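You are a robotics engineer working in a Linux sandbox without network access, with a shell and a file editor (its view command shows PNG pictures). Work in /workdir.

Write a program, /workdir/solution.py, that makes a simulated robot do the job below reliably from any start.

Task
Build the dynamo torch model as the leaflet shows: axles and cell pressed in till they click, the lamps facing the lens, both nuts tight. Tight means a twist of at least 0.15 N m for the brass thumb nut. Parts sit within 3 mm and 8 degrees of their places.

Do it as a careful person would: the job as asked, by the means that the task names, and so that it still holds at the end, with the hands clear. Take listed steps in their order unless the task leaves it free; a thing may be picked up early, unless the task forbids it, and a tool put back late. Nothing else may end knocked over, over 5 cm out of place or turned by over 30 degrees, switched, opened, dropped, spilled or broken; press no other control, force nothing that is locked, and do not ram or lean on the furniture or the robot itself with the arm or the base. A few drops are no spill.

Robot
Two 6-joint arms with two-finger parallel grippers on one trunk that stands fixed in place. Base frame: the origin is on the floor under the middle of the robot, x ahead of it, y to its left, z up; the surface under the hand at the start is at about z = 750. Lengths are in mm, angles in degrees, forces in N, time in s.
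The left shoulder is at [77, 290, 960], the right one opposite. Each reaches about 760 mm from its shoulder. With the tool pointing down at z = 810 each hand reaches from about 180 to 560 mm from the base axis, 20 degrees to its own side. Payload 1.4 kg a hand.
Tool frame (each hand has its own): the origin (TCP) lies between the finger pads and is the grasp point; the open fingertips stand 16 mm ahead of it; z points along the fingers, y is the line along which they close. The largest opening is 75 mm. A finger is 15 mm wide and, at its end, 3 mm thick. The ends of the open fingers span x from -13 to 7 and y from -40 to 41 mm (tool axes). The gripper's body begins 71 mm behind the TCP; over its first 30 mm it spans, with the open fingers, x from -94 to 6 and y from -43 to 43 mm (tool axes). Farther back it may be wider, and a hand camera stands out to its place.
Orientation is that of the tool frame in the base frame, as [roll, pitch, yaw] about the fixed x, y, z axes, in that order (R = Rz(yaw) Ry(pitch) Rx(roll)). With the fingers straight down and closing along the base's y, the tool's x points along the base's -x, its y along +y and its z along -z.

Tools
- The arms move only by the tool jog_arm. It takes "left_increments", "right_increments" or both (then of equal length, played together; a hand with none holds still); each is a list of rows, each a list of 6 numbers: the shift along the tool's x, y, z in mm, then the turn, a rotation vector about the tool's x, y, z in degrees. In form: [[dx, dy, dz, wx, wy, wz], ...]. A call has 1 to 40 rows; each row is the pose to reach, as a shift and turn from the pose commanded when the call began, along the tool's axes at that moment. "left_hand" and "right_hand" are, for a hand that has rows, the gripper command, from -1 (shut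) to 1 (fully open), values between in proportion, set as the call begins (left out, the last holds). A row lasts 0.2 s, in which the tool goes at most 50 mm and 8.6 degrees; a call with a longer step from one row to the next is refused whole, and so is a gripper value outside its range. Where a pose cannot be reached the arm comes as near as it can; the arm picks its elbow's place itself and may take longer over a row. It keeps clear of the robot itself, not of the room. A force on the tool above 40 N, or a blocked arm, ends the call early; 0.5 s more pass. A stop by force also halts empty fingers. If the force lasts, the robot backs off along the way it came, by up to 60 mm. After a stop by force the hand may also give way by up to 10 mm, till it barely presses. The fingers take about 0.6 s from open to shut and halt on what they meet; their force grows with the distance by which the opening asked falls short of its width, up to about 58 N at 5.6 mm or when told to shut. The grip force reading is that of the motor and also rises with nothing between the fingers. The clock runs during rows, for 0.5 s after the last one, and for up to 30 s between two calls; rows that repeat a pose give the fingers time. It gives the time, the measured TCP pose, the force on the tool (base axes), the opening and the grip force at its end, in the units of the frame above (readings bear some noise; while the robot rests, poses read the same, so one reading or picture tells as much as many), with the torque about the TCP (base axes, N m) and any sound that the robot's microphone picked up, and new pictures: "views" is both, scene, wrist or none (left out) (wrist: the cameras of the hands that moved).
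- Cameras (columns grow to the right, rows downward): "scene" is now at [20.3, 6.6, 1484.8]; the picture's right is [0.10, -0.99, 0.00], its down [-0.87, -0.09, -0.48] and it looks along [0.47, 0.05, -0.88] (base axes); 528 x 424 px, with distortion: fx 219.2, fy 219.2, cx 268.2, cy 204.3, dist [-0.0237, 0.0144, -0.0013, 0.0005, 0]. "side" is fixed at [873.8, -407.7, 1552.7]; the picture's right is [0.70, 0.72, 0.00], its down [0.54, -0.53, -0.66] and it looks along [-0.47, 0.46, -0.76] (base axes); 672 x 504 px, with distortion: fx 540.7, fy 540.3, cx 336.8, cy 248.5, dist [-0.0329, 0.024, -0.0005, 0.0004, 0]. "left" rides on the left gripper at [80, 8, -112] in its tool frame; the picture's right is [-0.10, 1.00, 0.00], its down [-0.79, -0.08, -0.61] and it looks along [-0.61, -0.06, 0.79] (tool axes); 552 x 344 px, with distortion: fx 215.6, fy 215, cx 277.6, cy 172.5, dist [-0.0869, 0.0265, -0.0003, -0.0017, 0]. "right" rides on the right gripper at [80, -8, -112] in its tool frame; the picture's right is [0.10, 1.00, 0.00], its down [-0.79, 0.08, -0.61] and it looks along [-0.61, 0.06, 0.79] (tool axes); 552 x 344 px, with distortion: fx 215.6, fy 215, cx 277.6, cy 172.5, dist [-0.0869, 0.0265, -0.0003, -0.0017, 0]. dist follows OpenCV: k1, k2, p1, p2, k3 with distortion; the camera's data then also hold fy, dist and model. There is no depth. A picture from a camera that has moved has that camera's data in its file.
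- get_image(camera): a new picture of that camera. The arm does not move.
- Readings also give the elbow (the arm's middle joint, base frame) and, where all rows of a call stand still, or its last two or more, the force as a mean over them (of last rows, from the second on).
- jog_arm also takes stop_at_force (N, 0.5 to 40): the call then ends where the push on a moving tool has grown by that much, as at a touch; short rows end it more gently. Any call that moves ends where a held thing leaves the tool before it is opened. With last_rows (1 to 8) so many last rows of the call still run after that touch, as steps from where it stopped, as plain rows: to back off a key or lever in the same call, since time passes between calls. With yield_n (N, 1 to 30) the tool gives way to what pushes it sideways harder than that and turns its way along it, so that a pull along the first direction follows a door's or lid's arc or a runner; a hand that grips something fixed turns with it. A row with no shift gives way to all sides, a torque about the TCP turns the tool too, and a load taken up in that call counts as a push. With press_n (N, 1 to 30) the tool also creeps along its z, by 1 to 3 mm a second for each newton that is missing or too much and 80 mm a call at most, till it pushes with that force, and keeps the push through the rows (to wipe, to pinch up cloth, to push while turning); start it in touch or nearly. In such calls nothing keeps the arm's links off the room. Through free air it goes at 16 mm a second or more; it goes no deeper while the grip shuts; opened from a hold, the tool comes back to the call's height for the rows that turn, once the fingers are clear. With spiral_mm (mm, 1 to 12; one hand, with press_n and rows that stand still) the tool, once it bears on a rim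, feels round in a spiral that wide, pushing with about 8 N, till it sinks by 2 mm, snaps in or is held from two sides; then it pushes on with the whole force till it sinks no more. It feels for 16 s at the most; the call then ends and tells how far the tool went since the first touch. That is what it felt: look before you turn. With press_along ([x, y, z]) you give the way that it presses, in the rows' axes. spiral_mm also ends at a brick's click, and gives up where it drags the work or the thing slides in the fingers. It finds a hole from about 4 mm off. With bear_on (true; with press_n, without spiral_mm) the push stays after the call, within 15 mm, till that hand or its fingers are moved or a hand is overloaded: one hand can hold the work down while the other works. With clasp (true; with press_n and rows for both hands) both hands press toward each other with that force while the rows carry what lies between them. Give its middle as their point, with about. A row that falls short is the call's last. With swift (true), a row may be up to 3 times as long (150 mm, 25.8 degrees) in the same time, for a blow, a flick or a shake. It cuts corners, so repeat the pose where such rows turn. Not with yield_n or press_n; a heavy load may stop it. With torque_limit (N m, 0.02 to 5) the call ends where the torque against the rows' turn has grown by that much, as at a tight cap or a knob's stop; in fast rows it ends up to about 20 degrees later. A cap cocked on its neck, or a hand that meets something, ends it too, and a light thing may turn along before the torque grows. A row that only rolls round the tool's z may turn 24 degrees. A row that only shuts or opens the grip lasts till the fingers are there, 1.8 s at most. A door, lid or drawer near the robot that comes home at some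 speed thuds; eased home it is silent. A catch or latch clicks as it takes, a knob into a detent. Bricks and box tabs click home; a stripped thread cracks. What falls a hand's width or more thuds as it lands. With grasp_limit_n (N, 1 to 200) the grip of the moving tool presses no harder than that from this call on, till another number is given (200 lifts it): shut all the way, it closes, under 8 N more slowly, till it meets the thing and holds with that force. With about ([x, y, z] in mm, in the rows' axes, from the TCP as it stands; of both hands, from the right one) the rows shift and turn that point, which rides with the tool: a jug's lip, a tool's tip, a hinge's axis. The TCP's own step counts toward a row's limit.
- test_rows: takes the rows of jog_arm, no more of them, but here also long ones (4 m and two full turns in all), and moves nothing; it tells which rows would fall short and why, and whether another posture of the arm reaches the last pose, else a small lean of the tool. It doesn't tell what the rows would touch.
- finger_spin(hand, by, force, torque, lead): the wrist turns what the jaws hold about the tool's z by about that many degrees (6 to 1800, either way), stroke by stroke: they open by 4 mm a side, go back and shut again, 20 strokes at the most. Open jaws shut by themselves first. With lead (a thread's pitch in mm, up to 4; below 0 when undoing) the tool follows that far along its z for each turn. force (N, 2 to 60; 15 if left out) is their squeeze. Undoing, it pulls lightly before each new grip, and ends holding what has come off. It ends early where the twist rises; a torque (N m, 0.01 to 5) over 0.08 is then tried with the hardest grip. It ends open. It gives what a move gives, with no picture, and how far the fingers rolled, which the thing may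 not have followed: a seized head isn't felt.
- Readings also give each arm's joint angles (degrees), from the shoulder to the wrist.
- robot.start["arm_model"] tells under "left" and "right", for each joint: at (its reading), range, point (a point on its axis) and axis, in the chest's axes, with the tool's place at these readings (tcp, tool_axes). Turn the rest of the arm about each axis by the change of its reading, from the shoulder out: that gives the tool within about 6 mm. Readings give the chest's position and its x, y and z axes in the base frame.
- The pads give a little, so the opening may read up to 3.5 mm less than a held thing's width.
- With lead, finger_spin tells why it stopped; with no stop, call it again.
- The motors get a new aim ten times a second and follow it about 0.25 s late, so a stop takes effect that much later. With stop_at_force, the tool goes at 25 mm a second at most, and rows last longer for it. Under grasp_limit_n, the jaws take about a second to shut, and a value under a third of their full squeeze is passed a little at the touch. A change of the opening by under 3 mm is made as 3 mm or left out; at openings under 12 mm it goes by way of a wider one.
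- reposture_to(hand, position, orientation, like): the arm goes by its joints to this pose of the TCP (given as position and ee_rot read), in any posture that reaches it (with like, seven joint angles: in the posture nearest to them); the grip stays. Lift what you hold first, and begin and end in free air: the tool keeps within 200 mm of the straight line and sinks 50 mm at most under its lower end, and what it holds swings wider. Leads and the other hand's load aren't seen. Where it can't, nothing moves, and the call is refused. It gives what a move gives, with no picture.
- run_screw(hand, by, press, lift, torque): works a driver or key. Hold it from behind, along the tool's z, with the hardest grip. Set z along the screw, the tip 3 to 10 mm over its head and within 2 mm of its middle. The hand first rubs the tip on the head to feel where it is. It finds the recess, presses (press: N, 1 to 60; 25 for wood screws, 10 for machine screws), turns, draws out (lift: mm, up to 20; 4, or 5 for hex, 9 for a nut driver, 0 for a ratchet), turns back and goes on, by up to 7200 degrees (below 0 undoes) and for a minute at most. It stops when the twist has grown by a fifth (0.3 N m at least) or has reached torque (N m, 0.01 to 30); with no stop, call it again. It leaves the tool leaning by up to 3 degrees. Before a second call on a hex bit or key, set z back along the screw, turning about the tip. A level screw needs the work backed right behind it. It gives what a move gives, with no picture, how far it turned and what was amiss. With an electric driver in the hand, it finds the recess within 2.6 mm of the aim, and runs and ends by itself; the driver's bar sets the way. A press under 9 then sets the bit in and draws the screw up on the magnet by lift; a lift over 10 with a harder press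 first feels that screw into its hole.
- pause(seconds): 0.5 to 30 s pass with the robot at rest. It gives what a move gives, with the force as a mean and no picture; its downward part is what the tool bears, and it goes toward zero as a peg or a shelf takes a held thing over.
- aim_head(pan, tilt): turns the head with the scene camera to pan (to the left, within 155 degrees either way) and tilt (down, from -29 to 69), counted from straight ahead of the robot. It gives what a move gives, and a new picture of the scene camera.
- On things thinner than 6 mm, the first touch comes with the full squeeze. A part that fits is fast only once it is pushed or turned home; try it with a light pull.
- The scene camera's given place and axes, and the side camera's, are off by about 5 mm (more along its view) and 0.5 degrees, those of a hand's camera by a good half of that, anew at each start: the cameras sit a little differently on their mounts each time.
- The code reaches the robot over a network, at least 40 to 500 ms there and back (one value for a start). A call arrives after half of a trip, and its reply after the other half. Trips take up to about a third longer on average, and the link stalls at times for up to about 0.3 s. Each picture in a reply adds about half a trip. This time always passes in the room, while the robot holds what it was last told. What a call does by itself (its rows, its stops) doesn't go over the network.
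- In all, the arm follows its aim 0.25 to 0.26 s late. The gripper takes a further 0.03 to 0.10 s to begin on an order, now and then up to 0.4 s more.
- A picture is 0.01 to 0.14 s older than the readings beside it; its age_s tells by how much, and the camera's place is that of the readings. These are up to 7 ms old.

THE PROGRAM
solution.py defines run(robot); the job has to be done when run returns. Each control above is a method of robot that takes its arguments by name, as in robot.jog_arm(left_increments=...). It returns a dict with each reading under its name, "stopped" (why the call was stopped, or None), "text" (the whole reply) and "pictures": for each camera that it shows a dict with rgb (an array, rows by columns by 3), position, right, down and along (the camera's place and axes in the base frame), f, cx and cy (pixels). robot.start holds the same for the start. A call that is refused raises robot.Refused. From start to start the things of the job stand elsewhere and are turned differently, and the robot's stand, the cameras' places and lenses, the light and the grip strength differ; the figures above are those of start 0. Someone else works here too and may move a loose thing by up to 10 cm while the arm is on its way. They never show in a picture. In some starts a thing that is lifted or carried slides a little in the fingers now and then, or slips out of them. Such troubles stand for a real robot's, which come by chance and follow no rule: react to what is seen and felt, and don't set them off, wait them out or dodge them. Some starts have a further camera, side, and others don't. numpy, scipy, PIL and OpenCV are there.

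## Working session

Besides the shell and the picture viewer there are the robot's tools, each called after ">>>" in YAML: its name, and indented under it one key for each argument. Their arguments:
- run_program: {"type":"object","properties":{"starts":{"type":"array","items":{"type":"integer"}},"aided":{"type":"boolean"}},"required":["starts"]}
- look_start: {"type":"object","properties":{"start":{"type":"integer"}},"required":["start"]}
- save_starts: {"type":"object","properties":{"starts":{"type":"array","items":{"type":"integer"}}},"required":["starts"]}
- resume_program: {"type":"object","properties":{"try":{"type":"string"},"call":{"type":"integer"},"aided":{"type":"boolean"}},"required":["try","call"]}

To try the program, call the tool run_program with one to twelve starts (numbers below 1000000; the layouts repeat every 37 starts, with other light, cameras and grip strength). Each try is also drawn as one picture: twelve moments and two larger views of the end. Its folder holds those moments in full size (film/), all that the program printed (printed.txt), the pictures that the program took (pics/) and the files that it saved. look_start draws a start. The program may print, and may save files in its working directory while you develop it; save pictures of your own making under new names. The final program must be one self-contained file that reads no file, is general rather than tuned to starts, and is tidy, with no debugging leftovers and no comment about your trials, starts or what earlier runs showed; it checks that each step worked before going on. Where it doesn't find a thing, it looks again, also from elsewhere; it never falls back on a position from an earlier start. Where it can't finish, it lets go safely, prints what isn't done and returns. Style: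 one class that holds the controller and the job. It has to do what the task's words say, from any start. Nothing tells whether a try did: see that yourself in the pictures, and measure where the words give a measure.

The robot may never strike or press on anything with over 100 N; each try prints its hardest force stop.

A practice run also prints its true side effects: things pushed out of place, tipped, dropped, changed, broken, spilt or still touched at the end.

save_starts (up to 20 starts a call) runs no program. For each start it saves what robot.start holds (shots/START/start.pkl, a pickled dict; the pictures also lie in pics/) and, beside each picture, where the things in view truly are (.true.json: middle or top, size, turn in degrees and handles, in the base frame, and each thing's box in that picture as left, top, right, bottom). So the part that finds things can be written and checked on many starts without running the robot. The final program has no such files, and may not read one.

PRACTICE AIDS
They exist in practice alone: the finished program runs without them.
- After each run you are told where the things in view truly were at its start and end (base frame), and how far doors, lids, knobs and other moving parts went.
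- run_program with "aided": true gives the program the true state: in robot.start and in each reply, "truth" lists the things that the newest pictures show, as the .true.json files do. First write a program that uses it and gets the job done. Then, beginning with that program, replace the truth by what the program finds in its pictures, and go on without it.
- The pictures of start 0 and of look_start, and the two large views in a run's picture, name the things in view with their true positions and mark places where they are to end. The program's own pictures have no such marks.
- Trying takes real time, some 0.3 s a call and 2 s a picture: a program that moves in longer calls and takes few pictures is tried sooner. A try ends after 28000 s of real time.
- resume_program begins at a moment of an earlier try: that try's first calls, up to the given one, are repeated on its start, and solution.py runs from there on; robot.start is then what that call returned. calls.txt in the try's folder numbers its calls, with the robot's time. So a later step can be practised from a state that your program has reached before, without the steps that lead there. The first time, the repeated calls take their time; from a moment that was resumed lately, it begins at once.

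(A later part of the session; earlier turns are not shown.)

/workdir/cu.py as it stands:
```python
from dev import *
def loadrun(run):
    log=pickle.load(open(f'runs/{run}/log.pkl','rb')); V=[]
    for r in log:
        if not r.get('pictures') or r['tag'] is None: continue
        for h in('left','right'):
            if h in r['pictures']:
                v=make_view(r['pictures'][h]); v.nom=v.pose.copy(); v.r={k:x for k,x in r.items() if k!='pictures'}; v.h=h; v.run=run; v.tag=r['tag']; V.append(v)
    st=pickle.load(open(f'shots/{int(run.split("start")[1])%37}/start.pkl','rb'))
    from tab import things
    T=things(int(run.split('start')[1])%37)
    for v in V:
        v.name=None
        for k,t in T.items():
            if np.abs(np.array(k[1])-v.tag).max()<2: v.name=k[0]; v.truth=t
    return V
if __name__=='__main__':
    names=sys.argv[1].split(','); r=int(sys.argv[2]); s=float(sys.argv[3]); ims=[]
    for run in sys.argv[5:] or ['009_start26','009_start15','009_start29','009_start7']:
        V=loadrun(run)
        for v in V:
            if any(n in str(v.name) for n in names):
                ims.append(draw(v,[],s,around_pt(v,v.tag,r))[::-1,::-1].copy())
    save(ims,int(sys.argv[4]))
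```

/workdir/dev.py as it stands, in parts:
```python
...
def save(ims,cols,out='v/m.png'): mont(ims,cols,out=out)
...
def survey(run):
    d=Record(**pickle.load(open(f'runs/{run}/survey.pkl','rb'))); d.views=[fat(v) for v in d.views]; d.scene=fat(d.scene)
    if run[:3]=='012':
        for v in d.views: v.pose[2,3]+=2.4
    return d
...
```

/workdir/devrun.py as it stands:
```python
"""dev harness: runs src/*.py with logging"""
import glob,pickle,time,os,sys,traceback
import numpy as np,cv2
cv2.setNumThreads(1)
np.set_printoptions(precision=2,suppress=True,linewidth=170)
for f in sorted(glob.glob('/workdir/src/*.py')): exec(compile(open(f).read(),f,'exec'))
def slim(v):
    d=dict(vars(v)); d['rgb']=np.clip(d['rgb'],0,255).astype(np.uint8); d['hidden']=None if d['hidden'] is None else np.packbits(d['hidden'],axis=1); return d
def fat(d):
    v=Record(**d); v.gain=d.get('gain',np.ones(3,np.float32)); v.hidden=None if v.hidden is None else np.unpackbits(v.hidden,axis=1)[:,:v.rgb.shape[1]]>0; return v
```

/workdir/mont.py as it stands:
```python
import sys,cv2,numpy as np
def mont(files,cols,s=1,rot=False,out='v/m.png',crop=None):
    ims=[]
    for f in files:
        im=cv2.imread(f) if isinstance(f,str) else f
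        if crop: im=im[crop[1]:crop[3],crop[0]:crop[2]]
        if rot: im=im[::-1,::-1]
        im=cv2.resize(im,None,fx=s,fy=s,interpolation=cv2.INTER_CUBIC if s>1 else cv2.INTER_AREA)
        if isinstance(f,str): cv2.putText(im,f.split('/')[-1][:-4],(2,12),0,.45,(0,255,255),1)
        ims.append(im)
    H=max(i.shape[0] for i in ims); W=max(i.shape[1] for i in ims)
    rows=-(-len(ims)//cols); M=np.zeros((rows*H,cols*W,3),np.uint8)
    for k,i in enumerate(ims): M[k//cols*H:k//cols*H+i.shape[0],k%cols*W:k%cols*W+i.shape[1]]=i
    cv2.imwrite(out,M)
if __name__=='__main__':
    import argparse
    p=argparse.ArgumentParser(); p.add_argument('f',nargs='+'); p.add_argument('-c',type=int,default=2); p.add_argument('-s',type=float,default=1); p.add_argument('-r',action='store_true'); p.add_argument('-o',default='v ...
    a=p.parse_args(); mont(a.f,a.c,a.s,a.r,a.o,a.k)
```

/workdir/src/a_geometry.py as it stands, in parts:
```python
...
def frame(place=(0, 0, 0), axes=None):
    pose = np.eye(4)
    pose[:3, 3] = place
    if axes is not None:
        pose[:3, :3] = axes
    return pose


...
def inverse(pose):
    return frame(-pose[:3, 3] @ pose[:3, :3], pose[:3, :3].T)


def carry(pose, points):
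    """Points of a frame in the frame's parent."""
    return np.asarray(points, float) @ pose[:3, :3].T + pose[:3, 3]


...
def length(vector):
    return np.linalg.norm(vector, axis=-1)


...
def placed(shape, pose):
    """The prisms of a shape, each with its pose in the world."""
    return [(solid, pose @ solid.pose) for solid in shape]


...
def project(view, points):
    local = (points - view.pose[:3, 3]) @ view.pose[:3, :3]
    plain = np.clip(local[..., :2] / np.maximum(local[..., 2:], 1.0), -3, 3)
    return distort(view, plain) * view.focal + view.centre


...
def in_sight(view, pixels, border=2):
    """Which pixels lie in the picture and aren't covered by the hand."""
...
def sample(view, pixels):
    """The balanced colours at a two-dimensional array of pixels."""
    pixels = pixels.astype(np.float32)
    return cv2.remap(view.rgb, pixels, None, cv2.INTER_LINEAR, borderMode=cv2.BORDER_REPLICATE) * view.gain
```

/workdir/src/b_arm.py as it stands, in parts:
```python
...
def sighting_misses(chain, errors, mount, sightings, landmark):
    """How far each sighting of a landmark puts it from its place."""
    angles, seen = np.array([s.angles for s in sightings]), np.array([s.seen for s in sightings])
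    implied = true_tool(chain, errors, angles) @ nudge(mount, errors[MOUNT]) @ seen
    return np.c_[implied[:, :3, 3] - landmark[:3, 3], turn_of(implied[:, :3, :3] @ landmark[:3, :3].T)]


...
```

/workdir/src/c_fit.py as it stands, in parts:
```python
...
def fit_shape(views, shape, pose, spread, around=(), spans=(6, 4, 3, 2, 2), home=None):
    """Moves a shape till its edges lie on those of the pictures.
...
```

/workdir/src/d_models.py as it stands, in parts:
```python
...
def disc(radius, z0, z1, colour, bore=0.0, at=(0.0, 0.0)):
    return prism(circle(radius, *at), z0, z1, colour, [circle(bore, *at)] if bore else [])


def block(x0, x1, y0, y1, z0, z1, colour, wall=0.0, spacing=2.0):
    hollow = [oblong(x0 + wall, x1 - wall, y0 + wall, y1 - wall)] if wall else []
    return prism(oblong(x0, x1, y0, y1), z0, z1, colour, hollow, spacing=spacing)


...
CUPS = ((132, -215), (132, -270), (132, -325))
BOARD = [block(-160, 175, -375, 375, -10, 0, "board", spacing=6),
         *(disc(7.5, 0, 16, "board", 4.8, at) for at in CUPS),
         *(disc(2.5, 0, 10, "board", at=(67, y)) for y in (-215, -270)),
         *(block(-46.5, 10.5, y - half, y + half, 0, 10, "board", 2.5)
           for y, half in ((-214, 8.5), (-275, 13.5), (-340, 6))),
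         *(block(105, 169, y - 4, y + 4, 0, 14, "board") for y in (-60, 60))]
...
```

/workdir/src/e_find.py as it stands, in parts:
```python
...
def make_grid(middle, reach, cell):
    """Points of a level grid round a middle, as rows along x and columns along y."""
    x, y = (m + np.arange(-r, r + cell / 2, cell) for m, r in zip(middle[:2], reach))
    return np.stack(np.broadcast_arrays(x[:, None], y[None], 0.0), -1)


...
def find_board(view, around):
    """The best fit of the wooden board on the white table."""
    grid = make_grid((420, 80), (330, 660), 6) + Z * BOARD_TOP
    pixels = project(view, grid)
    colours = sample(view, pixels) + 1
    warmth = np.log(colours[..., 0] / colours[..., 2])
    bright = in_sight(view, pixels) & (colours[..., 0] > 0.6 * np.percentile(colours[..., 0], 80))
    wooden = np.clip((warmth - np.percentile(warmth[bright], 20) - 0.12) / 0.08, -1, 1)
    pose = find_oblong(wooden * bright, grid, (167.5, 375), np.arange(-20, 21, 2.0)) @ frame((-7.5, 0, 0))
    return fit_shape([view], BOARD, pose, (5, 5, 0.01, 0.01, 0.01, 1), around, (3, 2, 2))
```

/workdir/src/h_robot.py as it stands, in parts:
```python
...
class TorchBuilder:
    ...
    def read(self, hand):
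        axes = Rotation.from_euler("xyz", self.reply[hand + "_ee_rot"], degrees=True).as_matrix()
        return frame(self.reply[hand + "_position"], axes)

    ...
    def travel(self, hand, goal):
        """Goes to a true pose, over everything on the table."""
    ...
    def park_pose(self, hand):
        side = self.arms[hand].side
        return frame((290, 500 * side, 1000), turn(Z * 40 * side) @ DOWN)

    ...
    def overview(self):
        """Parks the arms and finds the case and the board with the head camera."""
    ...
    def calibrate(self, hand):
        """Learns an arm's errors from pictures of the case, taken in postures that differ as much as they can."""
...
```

```bash
cd /workdir && python - <<'E'
s=open('src/d_models.py').read()
s=s.replace('block(-160, 175, -375, 375, -10, 0, "board", spacing=6)','block(-163, 177, -378, 378, -10, 0, "board", spacing=6)')
s=s.replace('disc(7.5, 0, 16, "board", 4.8, at)','disc(8.6, 0, 16, "board", 5.6, at)')
s=s.replace('''block(-46.5, 10.5, y - half, y + half, 0, 10, "board", 2.5)
           for y, half in ((-214, 8.5), (-275, 13.5), (-340, 6))''','''block(-46.7, 10.7, y - half, y + half, 0, 9, "board", 2.4)
           for y, half in ((-210, 8.4), (-275, 13.5), (-340, 6))''')
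open('src/d_models.py','w').write(s)
s=open('src/e_find.py').read()
s=s.replace('(167.5, 375), np.arange(-20, 21, 2.0)) @ frame((-7.5, 0, 0))','(170, 378), np.arange(-20, 21, 2.0)) @ frame((-7, 0, 0))')
open('src/e_find.py','w').write(s)
E
cat > solution.py <<'E'
import os; os.environ['OPENBLAS_NUM_THREADS']='1'
exec(open('/workdir/devrun.py').read())
class Dev(TorchBuilder):
    def note(s,what,**f):
        if what=='overview': s.scene=f['view']; print('ov %.2f %.2f'%(f['case'].share,f['board'].share),end=' ')
        if what=='calibrated':
            a=s.arms[f['hand']]; m=sighting_misses(a.chain,a.errors,a.mount,f['sightings'],s.case); print(len(m),'rms %.1f %.2f'%(m[:,:3].std(),m[:,3:].std()),end=' ')
def run(robot):
    b=Dev(robot); t=time.time()
    b.overview()
    for h in HANDS:
        b.calibrate(h); b.survey(h); b.travel(h,b.park_pose(h))
    pickle.dump(dict(views=[slim(v) for v in b.views],scene=slim(b.scene),case=b.case,board=b.board,arms=b.arms,reply={k:v for k,v in b.reply.items() if k!='pictures'}),open('survey.pkl','wb'))
    print('wall',round(time.time()-t))
E
free -m
```

```text
               total        used        free      shared  buff/cache   available
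Mem:            3984         345        3405          13         455        3639
Swap:              0           0           0
```

>>> run_program:
  starts: [0,1,2,3,4,5,7,8,10,11,12,13]
  aided: true

```text
start 0: the program ran to its end; ended at 198 s after 104 calls; force stops 0; side effects: none; picture: runs/013_start0/film.png
truly, at the start (base frame, mm): torch model case middle [455.0, 95.0, 805.0], turned -90.0 degrees; toothed lever middle [342.0, 355.0, 765.0], turned -113.0 degrees; black pinion middle [425.0, 470.0, 772.0], turned -155.0 degrees; copper coil middle [301.0, 202.0, 766.0], turned 34.0 degrees; model flywheel middle [631.0, 303.0, 766.0], turned -14.0 degrees; short white pinion middle [514.0, 284.0, 767.0], turned 179.0 degrees; yellow gear middle [631.0, 416.0, 769.0], turned 28.0 degrees; red switch block middle [294.0, -57.0, 770.0], turned 143.0 degrees; lamp board middle [474.0, -126.0, 780.0], turned -13.0 degrees; model reflector middle [258.0, -312.0, 760.0], turned 134.0 degrees; model lens middle [437.0, -245.0, 780.0], turned -90.0 degrees; spacer sleeve middle [358.0, -137.0, 784.0], turned 178.0 degrees; spacer sleeve middle [267.0, -162.0, 757.0], turned -100.0 degrees; clear cover middle [592.0, 95.0, 776.0], turned -90.0 degrees; steel axle middle [587.0, -120.0, 787.0], turned -90.0 degrees; steel axle middle [587.0, -175.0, 787.0], turned -90.0 degrees
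truly, at the end (base frame, mm): torch model case middle [455.0, 95.0, 805.0], turned -90.0 degrees; toothed lever middle [342.0, 355.0, 765.0], turned -113.0 degrees; black pinion middle [425.0, 470.0, 772.0], turned -155.0 degrees; copper coil middle [301.0, 202.0, 766.0], turned 34.0 degrees; model flywheel middle [631.0, 303.0, 766.0], turned -14.0 degrees; short white pinion middle [514.0, 284.0, 767.0], turned 179.0 degrees; yellow gear middle [631.0, 416.0, 769.0], turned 28.0 degrees; red switch block middle [294.0, -57.0, 770.0], turned 143.0 degrees; lamp board middle [474.0, -126.0, 780.0], turned -13.0 degrees; model reflector middle [258.0, -312.0, 760.0], turned 134.0 degrees; model lens middle [437.0, -245.0, 780.0], turned -90.0 degrees; spacer sleeve middle [358.0, -137.0, 784.0], turned 178.0 degrees; spacer sleeve middle [267.0, -162.0, 757.0], turned -100.0 degrees; clear cover middle [592.0, 95.0, 776.0], turned -90.0 degrees; steel axle middle [587.0, -120.0, 787.0], turned -90.0 degrees; steel axle middle [587.0, -175.0, 787.0], turned -90.0 degrees
ov 0.81 0.62 14 rms 0.5 0.16 14 rms 0.7 0.23 wall 182

start 1: the program ran to its end; ended at 194 s after 104 calls; force stops 0; side effects: none; picture: runs/013_start1/film.png
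truly, at the start (base frame, mm): torch model case middle [355.0, 145.0, 805.0], turned -90.0 degrees; toothed lever middle [275.0, 398.0, 765.0], turned -69.0 degrees; black pinion middle [162.0, 489.0, 761.0], turned -84.0 degrees; copper coil middle [392.0, 360.0, 766.0], turned -90.0 degrees; model flywheel middle [497.0, 295.0, 766.0], turned 89.0 degrees; short white pinion middle [380.0, 432.0, 767.0], turned -63.0 degrees; yellow gear middle [504.0, 418.0, 769.0], turned 55.0 degrees; red switch block middle [216.0, -1.0, 770.0], turned -126.0 degrees; lamp board middle [357.0, -46.0, 780.0], turned -99.0 degrees; model reflector middle [513.0, -260.0, 760.0], turned -79.0 degrees; model lens middle [337.0, -195.0, 780.0], turned -90.0 degrees; spacer sleeve middle [285.0, -103.0, 784.0], turned 24.0 degrees; spacer sleeve middle [278.0, -197.0, 784.0], turned 131.0 degrees; clear cover middle [492.0, 145.0, 776.0], turned -90.0 degrees; steel axle middle [487.0, -70.0, 787.0], turned -90.0 degrees; steel axle middle [487.0, -125.0, 787.0], turned -90.0 degrees
truly, at the end (base frame, mm): torch model case middle [355.0, 145.0, 805.0], turned -90.0 degrees; toothed lever middle [275.0, 398.0, 765.0], turned -69.0 degrees; black pinion middle [162.0, 489.0, 761.0], turned -84.0 degrees; copper coil middle [392.0, 360.0, 766.0], turned -90.0 degrees; model flywheel middle [497.0, 295.0, 766.0], turned 89.0 degrees; short white pinion middle [380.0, 432.0, 767.0], turned -63.0 degrees; yellow gear middle [504.0, 418.0, 769.0], turned 55.0 degrees; red switch block middle [216.0, -1.0, 770.0], turned -126.0 degrees; lamp board middle [357.0, -46.0, 780.0], turned -99.0 degrees; model reflector middle [513.0, -260.0, 760.0], turned -79.0 degrees; model lens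 middle [337.0, -195.0, 780.0], turned -90.0 degrees; spacer sleeve middle [285.0, -103.0, 784.0], turned 24.0 degrees; spacer sleeve middle [278.0, -197.0, 784.0], turned 131.0 degrees; clear cover middle [492.0, 145.0, 776.0], turned -90.0 degrees; steel axle middle [487.0, -70.0, 787.0], turned -90.0 degrees; steel axle middle [487.0, -125.0, 787.0], turned -90.0 degrees
ov 0.83 0.38 14 rms 0.4 0.13 14 rms 0.8 0.19 wall 177

start 2: the program ran to its end; ended at 172 s after 104 calls; force stops 0; side effects: none; picture: runs/013_start2/film.png
truly, at the start (base frame, mm): torch model case middle [355.0, 195.0, 805.0], turned -90.0 degrees; toothed lever middle [254.0, 465.0, 765.0], turned -153.0 degrees; black pinion middle [367.0, 535.0, 772.0], turned -90.0 degrees; copper coil middle [392.0, 410.0, 766.0], turned -90.0 degrees; model flywheel middle [522.0, 382.0, 766.0], turned 148.0 degrees; short white pinion middle [226.0, 234.0, 767.0], turned 179.0 degrees; yellow gear middle [467.0, 515.0, 769.0], turned -90.0 degrees; red switch block middle [237.0, 84.0, 770.0], turned 71.0 degrees; lamp board middle [251.0, -16.0, 780.0], turned -123.0 degrees; model reflector middle [391.0, -77.0, 778.0], turned 160.0 degrees; model lens middle [337.0, -145.0, 780.0], turned -90.0 degrees; spacer sleeve middle [339.0, -59.0, 784.0], turned 63.0 degrees; spacer sleeve middle [452.0, -75.0, 784.0], turned -94.0 degrees; clear cover middle [492.0, 195.0, 776.0], turned -90.0 degrees; steel axle middle [487.0, -20.0, 787.0], turned -90.0 degrees; steel axle middle [487.0, -75.0, 787.0], turned -90.0 degrees
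truly, at the end (base frame, mm): torch model case middle [355.0, 195.0, 805.0], turned -90.0 degrees; toothed lever middle [254.0, 465.0, 765.0], turned -153.0 degrees; black pinion middle [367.0, 535.0, 772.0], turned -90.0 degrees; copper coil middle [392.0, 410.0, 766.0], turned -90.0 degrees; model flywheel middle [522.0, 382.0, 766.0], turned 148.0 degrees; short white pinion middle [226.0, 234.0, 767.0], turned 179.0 degrees; yellow gear middle [467.0, 515.0, 769.0], turned -90.0 degrees; red switch block middle [237.0, 84.0, 770.0], turned 71.0 degrees; lamp board middle [251.0, -16.0, 780.0], turned -123.0 degrees; model reflector middle [391.0, -77.0, 778.0], turned 160.0 degrees; model lens middle [337.0, -145.0, 780.0], turned -90.0 degrees; spacer sleeve middle [339.0, -59.0, 784.0], turned 63.0 degrees; spacer sleeve middle [452.0, -75.0, 784.0], turned -94.0 degrees; clear cover middle [492.0, 195.0, 776.0], turned -90.0 degrees; steel axle middle [487.0, -20.0, 787.0], turned -90.0 degrees; steel axle middle [487.0, -75.0, 787.0], turned -90.0 degrees
ov 0.88 0.54 14 rms 0.5 0.14 14 rms 0.5 0.18 wall 163

start 3: the program ran to its end; ended at 199 s after 106 calls; force stops 0; side effects: none; picture: runs/013_start3/film.png
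truly, at the start (base frame, mm): torch model case middle [355.0, 95.0, 805.0], turned -90.0 degrees; toothed lever middle [313.0, 398.0, 765.0], turned -16.0 degrees; black pinion middle [560.0, 482.0, 761.0], turned -80.0 degrees; copper coil middle [217.0, 70.0, 766.0], turned -143.0 degrees; model flywheel middle [493.0, 320.0, 766.0], turned -5.0 degrees; short white pinion middle [207.0, 235.0, 767.0], turned -113.0 degrees; yellow gear middle [467.0, 415.0, 769.0], turned -90.0 degrees; red switch block middle [236.0, -9.0, 770.0], turned -142.0 degrees; lamp board middle [273.0, -111.0, 780.0], turned 175.0 degrees; model reflector middle [386.0, -321.0, 760.0], turned -154.0 degrees; model lens middle [337.0, -245.0, 780.0], turned -90.0 degrees; spacer sleeve middle [375.0, -117.0, 784.0], turned -55.0 degrees; spacer sleeve middle [332.0, -217.0, 784.0], turned 142.0 degrees; clear cover middle [492.0, 95.0, 776.0], turned -90.0 degrees; steel axle middle [487.0, -120.0, 787.0], turned -90.0 degrees; steel axle middle [487.0, -175.0, 787.0], turned -90.0 degrees
truly, at the end (base frame, mm): torch model case middle [355.0, 95.0, 805.0], turned -90.0 degrees; toothed lever middle [313.0, 398.0, 765.0], turned -16.0 degrees; black pinion middle [560.0, 482.0, 761.0], turned -80.0 degrees; copper coil middle [217.0, 70.0, 766.0], turned -143.0 degrees; model flywheel middle [493.0, 320.0, 766.0], turned -5.0 degrees; short white pinion middle [207.0, 235.0, 767.0], turned -113.0 degrees; yellow gear middle [467.0, 415.0, 769.0], turned -90.0 degrees; red switch block middle [236.0, -9.0, 770.0], turned -142.0 degrees; lamp board middle [273.0, -111.0, 780.0], turned 175.0 degrees; model reflector middle [386.0, -321.0, 760.0], turned -154.0 degrees; model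 lens middle [337.0, -245.0, 780.0], turned -90.0 degrees; spacer sleeve middle [375.0, -117.0, 784.0], turned -55.0 degrees; spacer sleeve middle [332.0, -217.0, 784.0], turned 142.0 degrees; clear cover middle [492.0, 95.0, 776.0], turned -90.0 degrees; steel axle middle [487.0, -120.0, 787.0], turned -90.0 degrees; steel axle middle [487.0, -175.0, 787.0], turned -90.0 degrees
ov 0.84 0.44 14 rms 0.5 0.17 14 rms 0.6 0.17 wall 181

start 4: the program ran to its end; ended at 199 s after 104 calls; force stops 0; side effects: none; picture: runs/013_start4/film.png
truly, at the start (base frame, mm): torch model case middle [455.0, 45.0, 805.0], turned -90.0 degrees; toothed lever middle [366.0, 313.0, 765.0], turned -90.0 degrees; black pinion middle [265.0, 375.0, 761.0], turned 90.0 degrees; copper coil middle [492.0, 260.0, 766.0], turned -90.0 degrees; model flywheel middle [606.0, 237.0, 766.0], turned 126.0 degrees; short white pinion middle [443.0, 293.0, 767.0], turned 176.0 degrees; yellow gear middle [546.0, 363.0, 769.0], turned 93.0 degrees; red switch block middle [318.0, -134.0, 770.0], turned 136.0 degrees; lamp board middle [397.0, -191.0, 780.0], turned -156.0 degrees; model reflector middle [446.0, -260.0, 778.0], turned 79.0 degrees; model lens middle [437.0, -295.0, 780.0], turned -90.0 degrees; spacer sleeve middle [483.0, -165.0, 784.0], turned 140.0 degrees; spacer sleeve middle [489.0, -216.0, 784.0], turned 33.0 degrees; clear cover middle [592.0, 45.0, 776.0], turned -90.0 degrees; steel axle middle [587.0, -170.0, 787.0], turned -90.0 degrees; steel axle middle [587.0, -225.0, 787.0], turned -90.0 degrees
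truly, at the end (base frame, mm): torch model case middle [455.0, 45.0, 805.0], turned -90.0 degrees; toothed lever middle [366.0, 313.0, 765.0], turned -90.0 degrees; black pinion middle [265.0, 375.0, 761.0], turned 90.0 degrees; copper coil middle [492.0, 260.0, 766.0], turned -90.0 degrees; model flywheel middle [606.0, 237.0, 766.0], turned 126.0 degrees; short white pinion middle [443.0, 293.0, 767.0], turned 176.0 degrees; yellow gear middle [546.0, 363.0, 769.0], turned 93.0 degrees; red switch block middle [318.0, -134.0, 770.0], turned 136.0 degrees; lamp board middle [397.0, -191.0, 780.0], turned -156.0 degrees; model reflector middle [446.0, -260.0, 778.0], turned 79.0 degrees; model lens middle [437.0, -295.0, 780.0], turned -90.0 degrees; spacer sleeve middle [483.0, -165.0, 784.0], turned 140.0 degrees; spacer sleeve middle [489.0, -216.0, 784.0], turned 33.0 degrees; clear cover middle [592.0, 45.0, 776.0], turned -90.0 degrees; steel axle middle [587.0, -170.0, 787.0], turned -90.0 degrees; steel axle middle [587.0, -225.0, 787.0], turned -90.0 degrees
ov 0.90 0.71 14 rms 0.5 0.18 14 rms 1.5 0.19 wall 180

start 5: the program ran to its end; ended at 193 s after 108 calls; force stops 0; side effects: none; picture: runs/013_start5/film.png
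truly, at the start (base frame, mm): torch model case middle [459.0, 137.0, 805.0], turned -91.0 degrees; toothed lever middle [373.0, 406.0, 765.0], turned -91.0 degrees; black pinion middle [378.0, 550.0, 761.0], turned 169.0 degrees; copper coil middle [594.0, 335.0, 766.0], turned 156.0 degrees; model flywheel middle [332.0, 215.0, 766.0], turned 97.0 degrees; short white pinion middle [583.0, 273.0, 767.0], turned -13.0 degrees; yellow gear middle [498.0, 416.0, 769.0], turned -18.0 degrees; red switch block middle [341.0, -57.0, 770.0], turned -28.0 degrees; lamp board middle [438.0, -76.0, 780.0], turned -91.0 degrees; model reflector middle [494.0, -149.0, 778.0], turned 30.0 degrees; model lens middle [437.0, -202.0, 780.0], turned -91.0 degrees; spacer sleeve middle [553.0, -80.0, 784.0], turned -6.0 degrees; spacer sleeve middle [308.0, -151.0, 784.0], turned -96.0 degrees; clear cover middle [596.0, 136.0, 776.0], turned -91.0 degrees; steel axle middle [588.0, -79.0, 787.0], turned -91.0 degrees; steel axle middle [587.0, -134.0, 787.0], turned -91.0 degrees
truly, at the end (base frame, mm): torch model case middle [459.0, 137.0, 805.0], turned -91.0 degrees; toothed lever middle [373.0, 406.0, 765.0], turned -91.0 degrees; black pinion middle [378.0, 550.0, 761.0], turned 169.0 degrees; copper coil middle [594.0, 335.0, 766.0], turned 156.0 degrees; model flywheel middle [332.0, 215.0, 766.0], turned 97.0 degrees; short white pinion middle [583.0, 273.0, 767.0], turned -13.0 degrees; yellow gear middle [498.0, 416.0, 769.0], turned -18.0 degrees; red switch block middle [341.0, -57.0, 770.0], turned -28.0 degrees; lamp board middle [438.0, -76.0, 780.0], turned -91.0 degrees; model reflector middle [494.0, -149.0, 778.0], turned 30.0 degrees; model lens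 middle [437.0, -202.0, 780.0], turned -91.0 degrees; spacer sleeve middle [553.0, -80.0, 784.0], turned -6.0 degrees; spacer sleeve middle [308.0, -151.0, 784.0], turned -96.0 degrees; clear cover middle [596.0, 136.0, 776.0], turned -91.0 degrees; steel axle middle [588.0, -79.0, 787.0], turned -91.0 degrees; steel axle middle [587.0, -134.0, 787.0], turned -91.0 degrees
ov 0.87 0.67 14 rms 0.5 0.20 14 rms 0.7 0.23 wall 178

start 7: the program ran to its end; ended at 193 s after 105 calls; force stops 0; side effects: none; picture: runs/013_start7/film.png
truly, at the start (base frame, mm): torch model case middle [355.0, 45.0, 805.0], turned -90.0 degrees; toothed lever middle [266.0, 313.0, 765.0], turned -90.0 degrees; black pinion middle [218.0, 404.0, 772.0], turned 89.0 degrees; copper coil middle [392.0, 260.0, 766.0], turned -90.0 degrees; model flywheel middle [492.0, 248.0, 766.0], turned 104.0 degrees; short white pinion middle [367.0, 325.0, 767.0], turned -90.0 degrees; yellow gear middle [467.0, 365.0, 769.0], turned -90.0 degrees; red switch block middle [251.0, -97.0, 770.0], turned 160.0 degrees; lamp board middle [393.0, -156.0, 780.0], turned 115.0 degrees; model reflector middle [330.0, -354.0, 768.0], turned 111.0 degrees; model lens middle [337.0, -295.0, 780.0], turned -90.0 degrees; spacer sleeve middle [458.0, -173.0, 784.0], turned 78.0 degrees; spacer sleeve middle [512.0, -287.0, 784.0], turned 91.0 degrees; clear cover middle [492.0, 45.0, 776.0], turned -90.0 degrees; steel axle middle [487.0, -170.0, 787.0], turned -90.0 degrees; steel axle middle [487.0, -225.0, 787.0], turned -90.0 degrees
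truly, at the end (base frame, mm): torch model case middle [355.0, 45.0, 805.0], turned -90.0 degrees; toothed lever middle [266.0, 313.0, 765.0], turned -90.0 degrees; black pinion middle [218.0, 404.0, 772.0], turned 89.0 degrees; copper coil middle [392.0, 260.0, 766.0], turned -90.0 degrees; model flywheel middle [492.0, 248.0, 766.0], turned 104.0 degrees; short white pinion middle [367.0, 325.0, 767.0], turned -90.0 degrees; yellow gear middle [467.0, 365.0, 769.0], turned -90.0 degrees; red switch block middle [251.0, -97.0, 770.0], turned 160.0 degrees; lamp board middle [393.0, -156.0, 780.0], turned 115.0 degrees; model reflector middle [330.0, -354.0, 768.0], turned 111.0 degrees; model lens middle [337.0, -295.0, 780.0], turned -90.0 degrees; spacer sleeve middle [458.0, -173.0, 784.0], turned 78.0 degrees; spacer sleeve middle [512.0, -287.0, 784.0], turned 91.0 degrees; clear cover middle [492.0, 45.0, 776.0], turned -90.0 degrees; steel axle middle [487.0, -170.0, 787.0], turned -90.0 degrees; steel axle middle [487.0, -225.0, 787.0], turned -90.0 degrees
ov 0.89 0.56 14 rms 0.5 0.20 14 rms 0.4 0.14 wall 177

start 8: the program ran to its end; ended at 173 s after 107 calls; force stops 0; side effects: none; picture: runs/013_start8/film.png
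truly, at the start (base frame, mm): torch model case middle [455.0, 95.0, 805.0], turned -90.0 degrees; toothed lever middle [366.0, 363.0, 765.0], turned -90.0 degrees; black pinion middle [376.0, 454.0, 772.0], turned -87.0 degrees; copper coil middle [323.0, 84.0, 766.0], turned -145.0 degrees; model flywheel middle [639.0, 312.0, 764.0], turned -133.0 degrees; short white pinion middle [310.0, 264.0, 767.0], turned 114.0 degrees; yellow gear middle [567.0, 415.0, 769.0], turned -90.0 degrees; red switch block middle [619.0, -85.0, 770.0], turned 35.0 degrees; lamp board middle [477.0, -108.0, 780.0], turned 28.0 degrees; model reflector middle [363.0, -234.0, 778.0], turned 75.0 degrees; model lens middle [437.0, -245.0, 780.0], turned -90.0 degrees; spacer sleeve middle [379.0, -144.0, 784.0], turned -11.0 degrees; spacer sleeve middle [360.0, -299.0, 774.0], turned 143.0 degrees; clear cover middle [592.0, 95.0, 776.0], turned -90.0 degrees; steel axle middle [587.0, -120.0, 787.0], turned -90.0 degrees; steel axle middle [587.0, -175.0, 787.0], turned -90.0 degrees
truly, at the end (base frame, mm): torch model case middle [455.0, 95.0, 805.0], turned -90.0 degrees; toothed lever middle [366.0, 363.0, 765.0], turned -90.0 degrees; black pinion middle [376.0, 454.0, 772.0], turned -87.0 degrees; copper coil middle [323.0, 84.0, 766.0], turned -145.0 degrees; model flywheel middle [639.0, 312.0, 764.0], turned -133.0 degrees; short white pinion middle [310.0, 264.0, 767.0], turned 114.0 degrees; yellow gear middle [567.0, 415.0, 769.0], turned -90.0 degrees; red switch block middle [619.0, -85.0, 770.0], turned 35.0 degrees; lamp board middle [477.0, -108.0, 780.0], turned 28.0 degrees; model reflector middle [363.0, -234.0, 778.0], turned 75.0 degrees; model lens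 middle [437.0, -245.0, 780.0], turned -90.0 degrees; spacer sleeve middle [379.0, -144.0, 784.0], turned -11.0 degrees; spacer sleeve middle [360.0, -299.0, 774.0], turned 143.0 degrees; clear cover middle [592.0, 95.0, 776.0], turned -90.0 degrees; steel axle middle [587.0, -120.0, 787.0], turned -90.0 degrees; steel axle middle [587.0, -175.0, 787.0], turned -90.0 degrees
ov 0.77 0.62 14 rms 0.4 0.17 14 rms 0.7 0.20 wall 164

start 10: the program ran to its end; ended at 155 s after 102 calls; force stops 0; side effects: none; picture: runs/013_start10/film.png
truly, at the start (base frame, mm): torch model case middle [355.0, 145.0, 805.0], turned -90.0 degrees; toothed lever middle [257.0, 454.0, 765.0], turned -177.0 degrees; black pinion middle [367.0, 485.0, 772.0], turned -90.0 degrees; copper coil middle [367.0, 354.0, 766.0], turned 20.0 degrees; model flywheel middle [503.0, 352.0, 766.0], turned 86.0 degrees; short white pinion middle [254.0, 349.0, 767.0], turned -44.0 degrees; yellow gear middle [467.0, 465.0, 769.0], turned -90.0 degrees; red switch block middle [225.0, -51.0, 770.0], turned 103.0 degrees; lamp board middle [440.0, -62.0, 780.0], turned 177.0 degrees; model reflector middle [276.0, -276.0, 760.0], turned 9.0 degrees; model lens middle [337.0, -195.0, 780.0], turned -90.0 degrees; spacer sleeve middle [393.0, -70.0, 784.0], turned -3.0 degrees; spacer sleeve middle [458.0, -176.0, 784.0], turned 79.0 degrees; clear cover middle [492.0, 145.0, 776.0], turned -90.0 degrees; steel axle middle [487.0, -70.0, 787.0], turned -90.0 degrees; steel axle middle [487.0, -125.0, 787.0], turned -90.0 degrees
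truly, at the end (base frame, mm): torch model case middle [355.0, 145.0, 805.0], turned -90.0 degrees; toothed lever middle [257.0, 454.0, 765.0], turned -177.0 degrees; black pinion middle [367.0, 485.0, 772.0], turned -90.0 degrees; copper coil middle [367.0, 354.0, 766.0], turned 20.0 degrees; model flywheel middle [503.0, 352.0, 766.0], turned 86.0 degrees; short white pinion middle [254.0, 349.0, 767.0], turned -44.0 degrees; yellow gear middle [467.0, 465.0, 769.0], turned -90.0 degrees; red switch block middle [225.0, -51.0, 770.0], turned 103.0 degrees; lamp board middle [440.0, -62.0, 780.0], turned 177.0 degrees; model reflector middle [276.0, -276.0, 760.0], turned 9.0 degrees; model lens middle [337.0, -195.0, 780.0], turned -90.0 degrees; spacer sleeve middle [393.0, -70.0, 784.0], turned -3.0 degrees; spacer sleeve middle [458.0, -176.0, 784.0], turned 79.0 degrees; clear cover middle [492.0, 145.0, 776.0], turned -90.0 degrees; steel axle middle [487.0, -70.0, 787.0], turned -90.0 degrees; steel axle middle [487.0, -125.0, 787.0], turned -90.0 degrees
ov 0.78 0.53 14 rms 0.4 0.13 14 rms 0.6 0.17 wall 150

start 11: the program ran to its end; ended at 163 s after 103 calls; force stops 0; side effects: none; picture: runs/013_start11/film.png
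truly, at the start (base frame, mm): torch model case middle [410.0, 136.0, 805.0], turned -108.0 degrees; toothed lever middle [366.0, 413.0, 765.0], turned -90.0 degrees; black pinion middle [355.0, 514.0, 772.0], turned 28.0 degrees; copper coil middle [492.0, 360.0, 766.0], turned -90.0 degrees; model flywheel middle [585.0, 307.0, 766.0], turned 71.0 degrees; short white pinion middle [485.0, 430.0, 767.0], turned 129.0 degrees; yellow gear middle [612.0, 412.0, 769.0], turned 126.0 degrees; red switch block middle [295.0, -86.0, 770.0], turned -7.0 degrees; lamp board middle [437.0, -69.0, 780.0], turned -90.0 degrees; model reflector middle [437.0, -130.0, 778.0], turned -90.0 degrees; model lens middle [437.0, -195.0, 780.0], turned -90.0 degrees; spacer sleeve middle [540.0, -88.0, 784.0], turned 5.0 degrees; spacer sleeve middle [413.0, -244.0, 774.0], turned -179.0 degrees; clear cover middle [592.0, 145.0, 776.0], turned -90.0 degrees; steel axle middle [587.0, -70.0, 787.0], turned -90.0 degrees; steel axle middle [587.0, -125.0, 787.0], turned -90.0 degrees
truly, at the end (base frame, mm): torch model case middle [410.0, 136.0, 805.0], turned -108.0 degrees; toothed lever middle [366.0, 413.0, 765.0], turned -90.0 degrees; black pinion middle [355.0, 514.0, 772.0], turned 28.0 degrees; copper coil middle [492.0, 360.0, 766.0], turned -90.0 degrees; model flywheel middle [585.0, 307.0, 766.0], turned 71.0 degrees; short white pinion middle [485.0, 430.0, 767.0], turned 129.0 degrees; yellow gear middle [612.0, 412.0, 769.0], turned 126.0 degrees; red switch block middle [295.0, -86.0, 770.0], turned -7.0 degrees; lamp board middle [437.0, -69.0, 780.0], turned -90.0 degrees; model reflector middle [437.0, -130.0, 778.0], turned -90.0 degrees; model lens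 middle [437.0, -195.0, 780.0], turned -90.0 degrees; spacer sleeve middle [540.0, -88.0, 784.0], turned 5.0 degrees; spacer sleeve middle [413.0, -244.0, 774.0], turned -179.0 degrees; clear cover middle [592.0, 145.0, 776.0], turned -90.0 degrees; steel axle middle [587.0, -70.0, 787.0], turned -90.0 degrees; steel axle middle [587.0, -125.0, 787.0], turned -90.0 degrees
ov 0.85 0.65 14 rms 0.5 0.17 14 rms 0.8 0.15 wall 160

start 12: the program ran to its end; ended at 220 s after 105 calls; force stops 0; side effects: none; picture: runs/013_start12/film.png
truly, at the start (base frame, mm): torch model case middle [401.0, 149.0, 805.0], turned -78.0 degrees; toothed lever middle [341.0, 415.0, 765.0], turned 63.0 degrees; black pinion middle [448.0, 469.0, 772.0], turned -54.0 degrees; copper coil middle [492.0, 360.0, 766.0], turned -90.0 degrees; model flywheel middle [618.0, 363.0, 766.0], turned -144.0 degrees; short white pinion middle [482.0, 408.0, 767.0], turned -87.0 degrees; yellow gear middle [567.0, 465.0, 769.0], turned -90.0 degrees; red switch block middle [302.0, -53.0, 770.0], turned 179.0 degrees; lamp board middle [470.0, -85.0, 780.0], turned 81.0 degrees; model reflector middle [437.0, -130.0, 778.0], turned -90.0 degrees; model lens middle [437.0, -195.0, 780.0], turned -90.0 degrees; spacer sleeve middle [376.0, -68.0, 784.0], turned -25.0 degrees; spacer sleeve middle [404.0, -230.0, 784.0], turned 107.0 degrees; clear cover middle [592.0, 145.0, 776.0], turned -90.0 degrees; steel axle middle [587.0, -70.0, 787.0], turned -90.0 degrees; steel axle middle [587.0, -125.0, 787.0], turned -90.0 degrees
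truly, at the end (base frame, mm): torch model case middle [401.0, 149.0, 805.0], turned -78.0 degrees; toothed lever middle [341.0, 415.0, 765.0], turned 63.0 degrees; black pinion middle [448.0, 469.0, 772.0], turned -54.0 degrees; copper coil middle [492.0, 360.0, 766.0], turned -90.0 degrees; model flywheel middle [618.0, 363.0, 766.0], turned -144.0 degrees; short white pinion middle [482.0, 408.0, 767.0], turned -87.0 degrees; yellow gear middle [567.0, 465.0, 769.0], turned -90.0 degrees; red switch block middle [302.0, -53.0, 770.0], turned 179.0 degrees; lamp board middle [470.0, -85.0, 780.0], turned 81.0 degrees; model reflector middle [437.0, -130.0, 778.0], turned -90.0 degrees; model lens middle [437.0, -195.0, 780.0], turned -90.0 degrees; spacer sleeve middle [376.0, -68.0, 784.0], turned -25.0 degrees; spacer sleeve middle [404.0, -230.0, 784.0], turned 107.0 degrees; clear cover middle [592.0, 145.0, 776.0], turned -90.0 degrees; steel axle middle [587.0, -70.0, 787.0], turned -90.0 degrees; steel axle middle [587.0, -125.0, 787.0], turned -90.0 degrees
ov 0.85 0.58 14 rms 0.4 0.14 14 rms 0.7 0.19 wall 195

start 13: the program ran to its end; ended at 191 s after 102 calls; force stops 0; side effects: none; picture: runs/013_start13/film.png
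truly, at the start (base frame, mm): torch model case middle [393.0, 141.0, 805.0], turned -91.0 degrees; toothed lever middle [289.0, 392.0, 765.0], turned 117.0 degrees; black pinion middle [416.0, 473.0, 772.0], turned -73.0 degrees; copper coil middle [451.0, 406.0, 766.0], turned 126.0 degrees; model flywheel middle [574.0, 302.0, 765.0], turned 26.0 degrees; short white pinion middle [279.0, 156.0, 767.0], turned 117.0 degrees; yellow gear middle [558.0, 401.0, 769.0], turned -10.0 degrees; red switch block middle [246.0, -71.0, 770.0], turned 44.0 degrees; lamp board middle [302.0, -63.0, 780.0], turned -39.0 degrees; model reflector middle [431.0, -145.0, 778.0], turned -136.0 degrees; model lens middle [372.0, -199.0, 780.0], turned -91.0 degrees; spacer sleeve middle [525.0, -48.0, 784.0], turned 27.0 degrees; spacer sleeve middle [235.0, -121.0, 784.0], turned -91.0 degrees; clear cover middle [530.0, 140.0, 776.0], turned -91.0 degrees; steel axle middle [523.0, -75.0, 787.0], turned -91.0 degrees; steel axle middle [523.0, -130.0, 787.0], turned -91.0 degrees
truly, at the end (base frame, mm): torch model case middle [393.0, 141.0, 805.0], turned -91.0 degrees; toothed lever middle [289.0, 392.0, 765.0], turned 117.0 degrees; black pinion middle [416.0, 473.0, 772.0], turned -73.0 degrees; copper coil middle [451.0, 406.0, 766.0], turned 126.0 degrees; model flywheel middle [574.0, 302.0, 765.0], turned 26.0 degrees; short white pinion middle [279.0, 156.0, 767.0], turned 117.0 degrees; yellow gear middle [558.0, 401.0, 769.0], turned -10.0 degrees; red switch block middle [246.0, -71.0, 770.0], turned 44.0 degrees; lamp board middle [302.0, -63.0, 780.0], turned -39.0 degrees; model reflector middle [431.0, -145.0, 778.0], turned -136.0 degrees; model lens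 middle [372.0, -199.0, 780.0], turned -91.0 degrees; spacer sleeve middle [525.0, -48.0, 784.0], turned 27.0 degrees; spacer sleeve middle [235.0, -121.0, 784.0], turned -91.0 degrees; clear cover middle [530.0, 140.0, 776.0], turned -91.0 degrees; steel axle middle [523.0, -75.0, 787.0], turned -91.0 degrees; steel axle middle [523.0, -130.0, 787.0], turned -91.0 degrees
ov 0.88 0.61 14 rms 0.5 0.13 14 rms 0.5 0.22 wall 176
```

```bash
cd /workdir && cat >> dev.py <<'E'
RUNS=sorted(glob.glob('runs/01[3]_start*/survey.pkl'),key=lambda f:int(f.split('start')[1].split('/')[0])); RUNS=[f.split('/')[1] for f in RUNS]+['012_start6','012_start9','012_start32']
E
cat > t16.py <<'E'
from dev import *
import warnings; warnings.simplefilter('ignore')
ims=[]
for run in RUNS[:2]+RUNS[7:9]:
    d=survey(run); ar=placed(CASE,d.case)+placed([STAND],np.eye(4))
    d.board=fit_shape(d.views[14:24]+d.views[38:],BOARD,d.board,ON_LEVEL,ar).pose
    g=carry(d.board,make_grid((0,0),(150,360),8)); free=(np.abs(carry(inverse(d.case),g)[...,:2])>(170,95)).any(-1)
    med=[]
    for v in d.views:
        u=project(v,g); m=in_sight(v,u)&free; c=sample(v,u)[m]; med.append(np.percentile(c,75,axis=0) if m.sum()>50 else [np.nan]*3)
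    med=np.array(med); print(run,np.nanmedian(med[:24],0),np.nanstd(med[:24],0),np.nanmedian(med[24:],0),np.nanstd(med[24:],0))
    for k,v in enumerate(d.views): v.gain=(np.array(COLOURS['board'])/np.nanmedian(med[:24] if k<24 else med[24:],0)).astype(np.float32)
    g=carry(d.board,make_grid((15,0),(245,500),1.3)+Z*6); S=[]
    for v in d.views:
        u=project(v,g); c=sample(v,u).astype(np.float16); c[~in_sight(v,u)|(length(g-v.pose[:3,3])>400)]=np.nan; S.append(c)
    S=np.array(S); ims.append(np.clip(np.nan_to_num(np.nanmedian(S,0)),0,255).astype(np.uint8)[::-1,::-1,::-1].copy())
    n=(~np.isnan(S[...,0])).sum(0); print(np.percentile(n,[1,5,20,50]))
save(ims,2)
E
time python t16.py
```

```text
013_start0 [212.5 190.  154. ] [10.98 10.18  8.35] [225. 190. 150.] [12.76 10.66  8.94]
[0. 2. 3. 7.]
013_start1 [204.5 186.5 155. ] [11.55 10.13  6.86] [230.5 192.5 153. ] [12.9  11.46  7.15]
[1. 2. 3. 7.]
013_start8 [209. 184. 152.] [10.25  9.78  8.29] [195.   165.88 133.5 ] [9.9  7.94 5.99]
[2. 2. 4. 7.]
013_start10 [216.  185.  150.5] [11.42 10.53  8.76] [232.   199.62 161.  ] [14.2  13.15 10.32]
[0. 1. 3. 7.]
real	0m13.808s
user	0m12.727s
sys	0m1.496s
```

View /workdir/v/m.png

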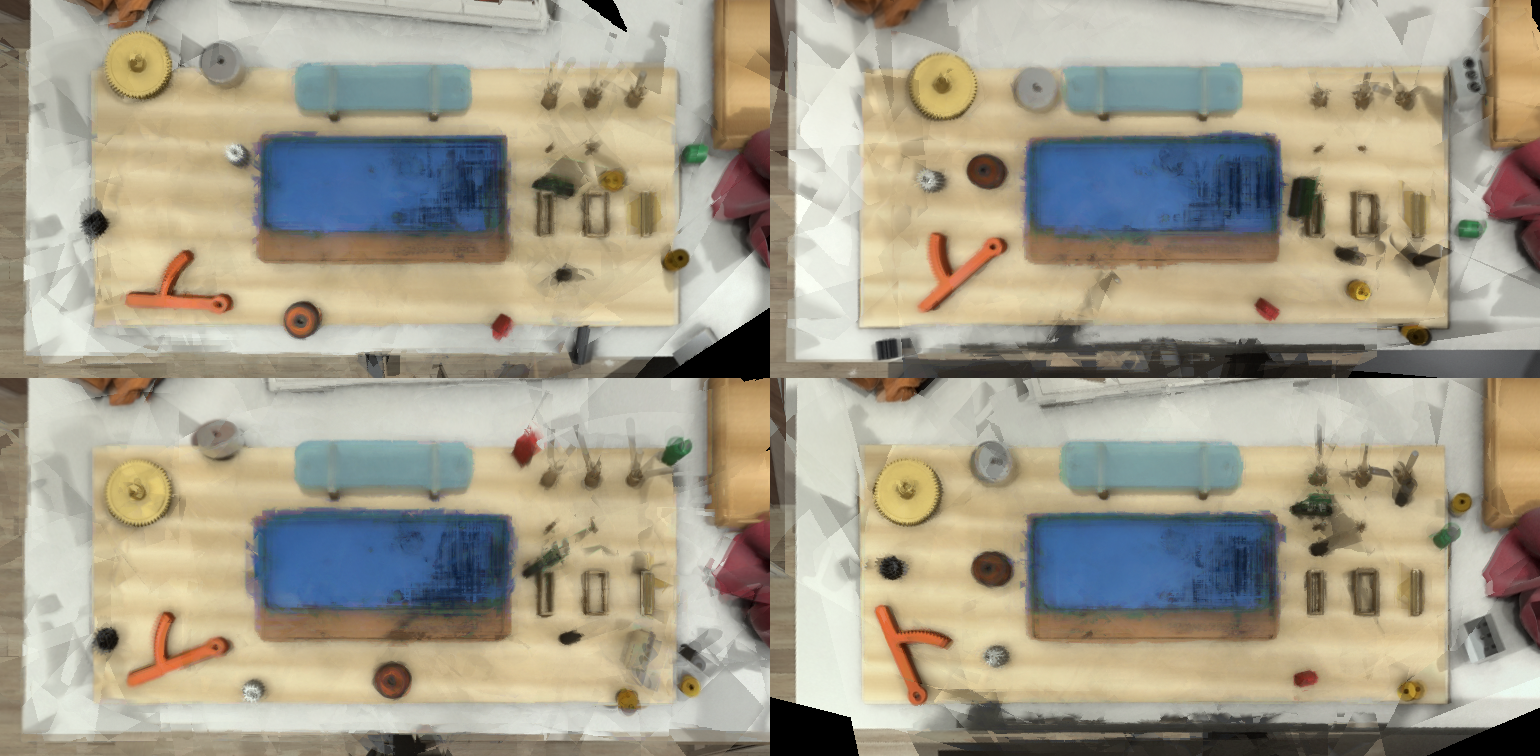

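```bash
cd /workdir && python cu.py switch,reflector 30 3.6 7 009_start26 009_start15 009_start7 && python -c "
import cv2; print(cv2.imread('v/m.png').shape)"
```

```text
(432, 1512, 3)
```

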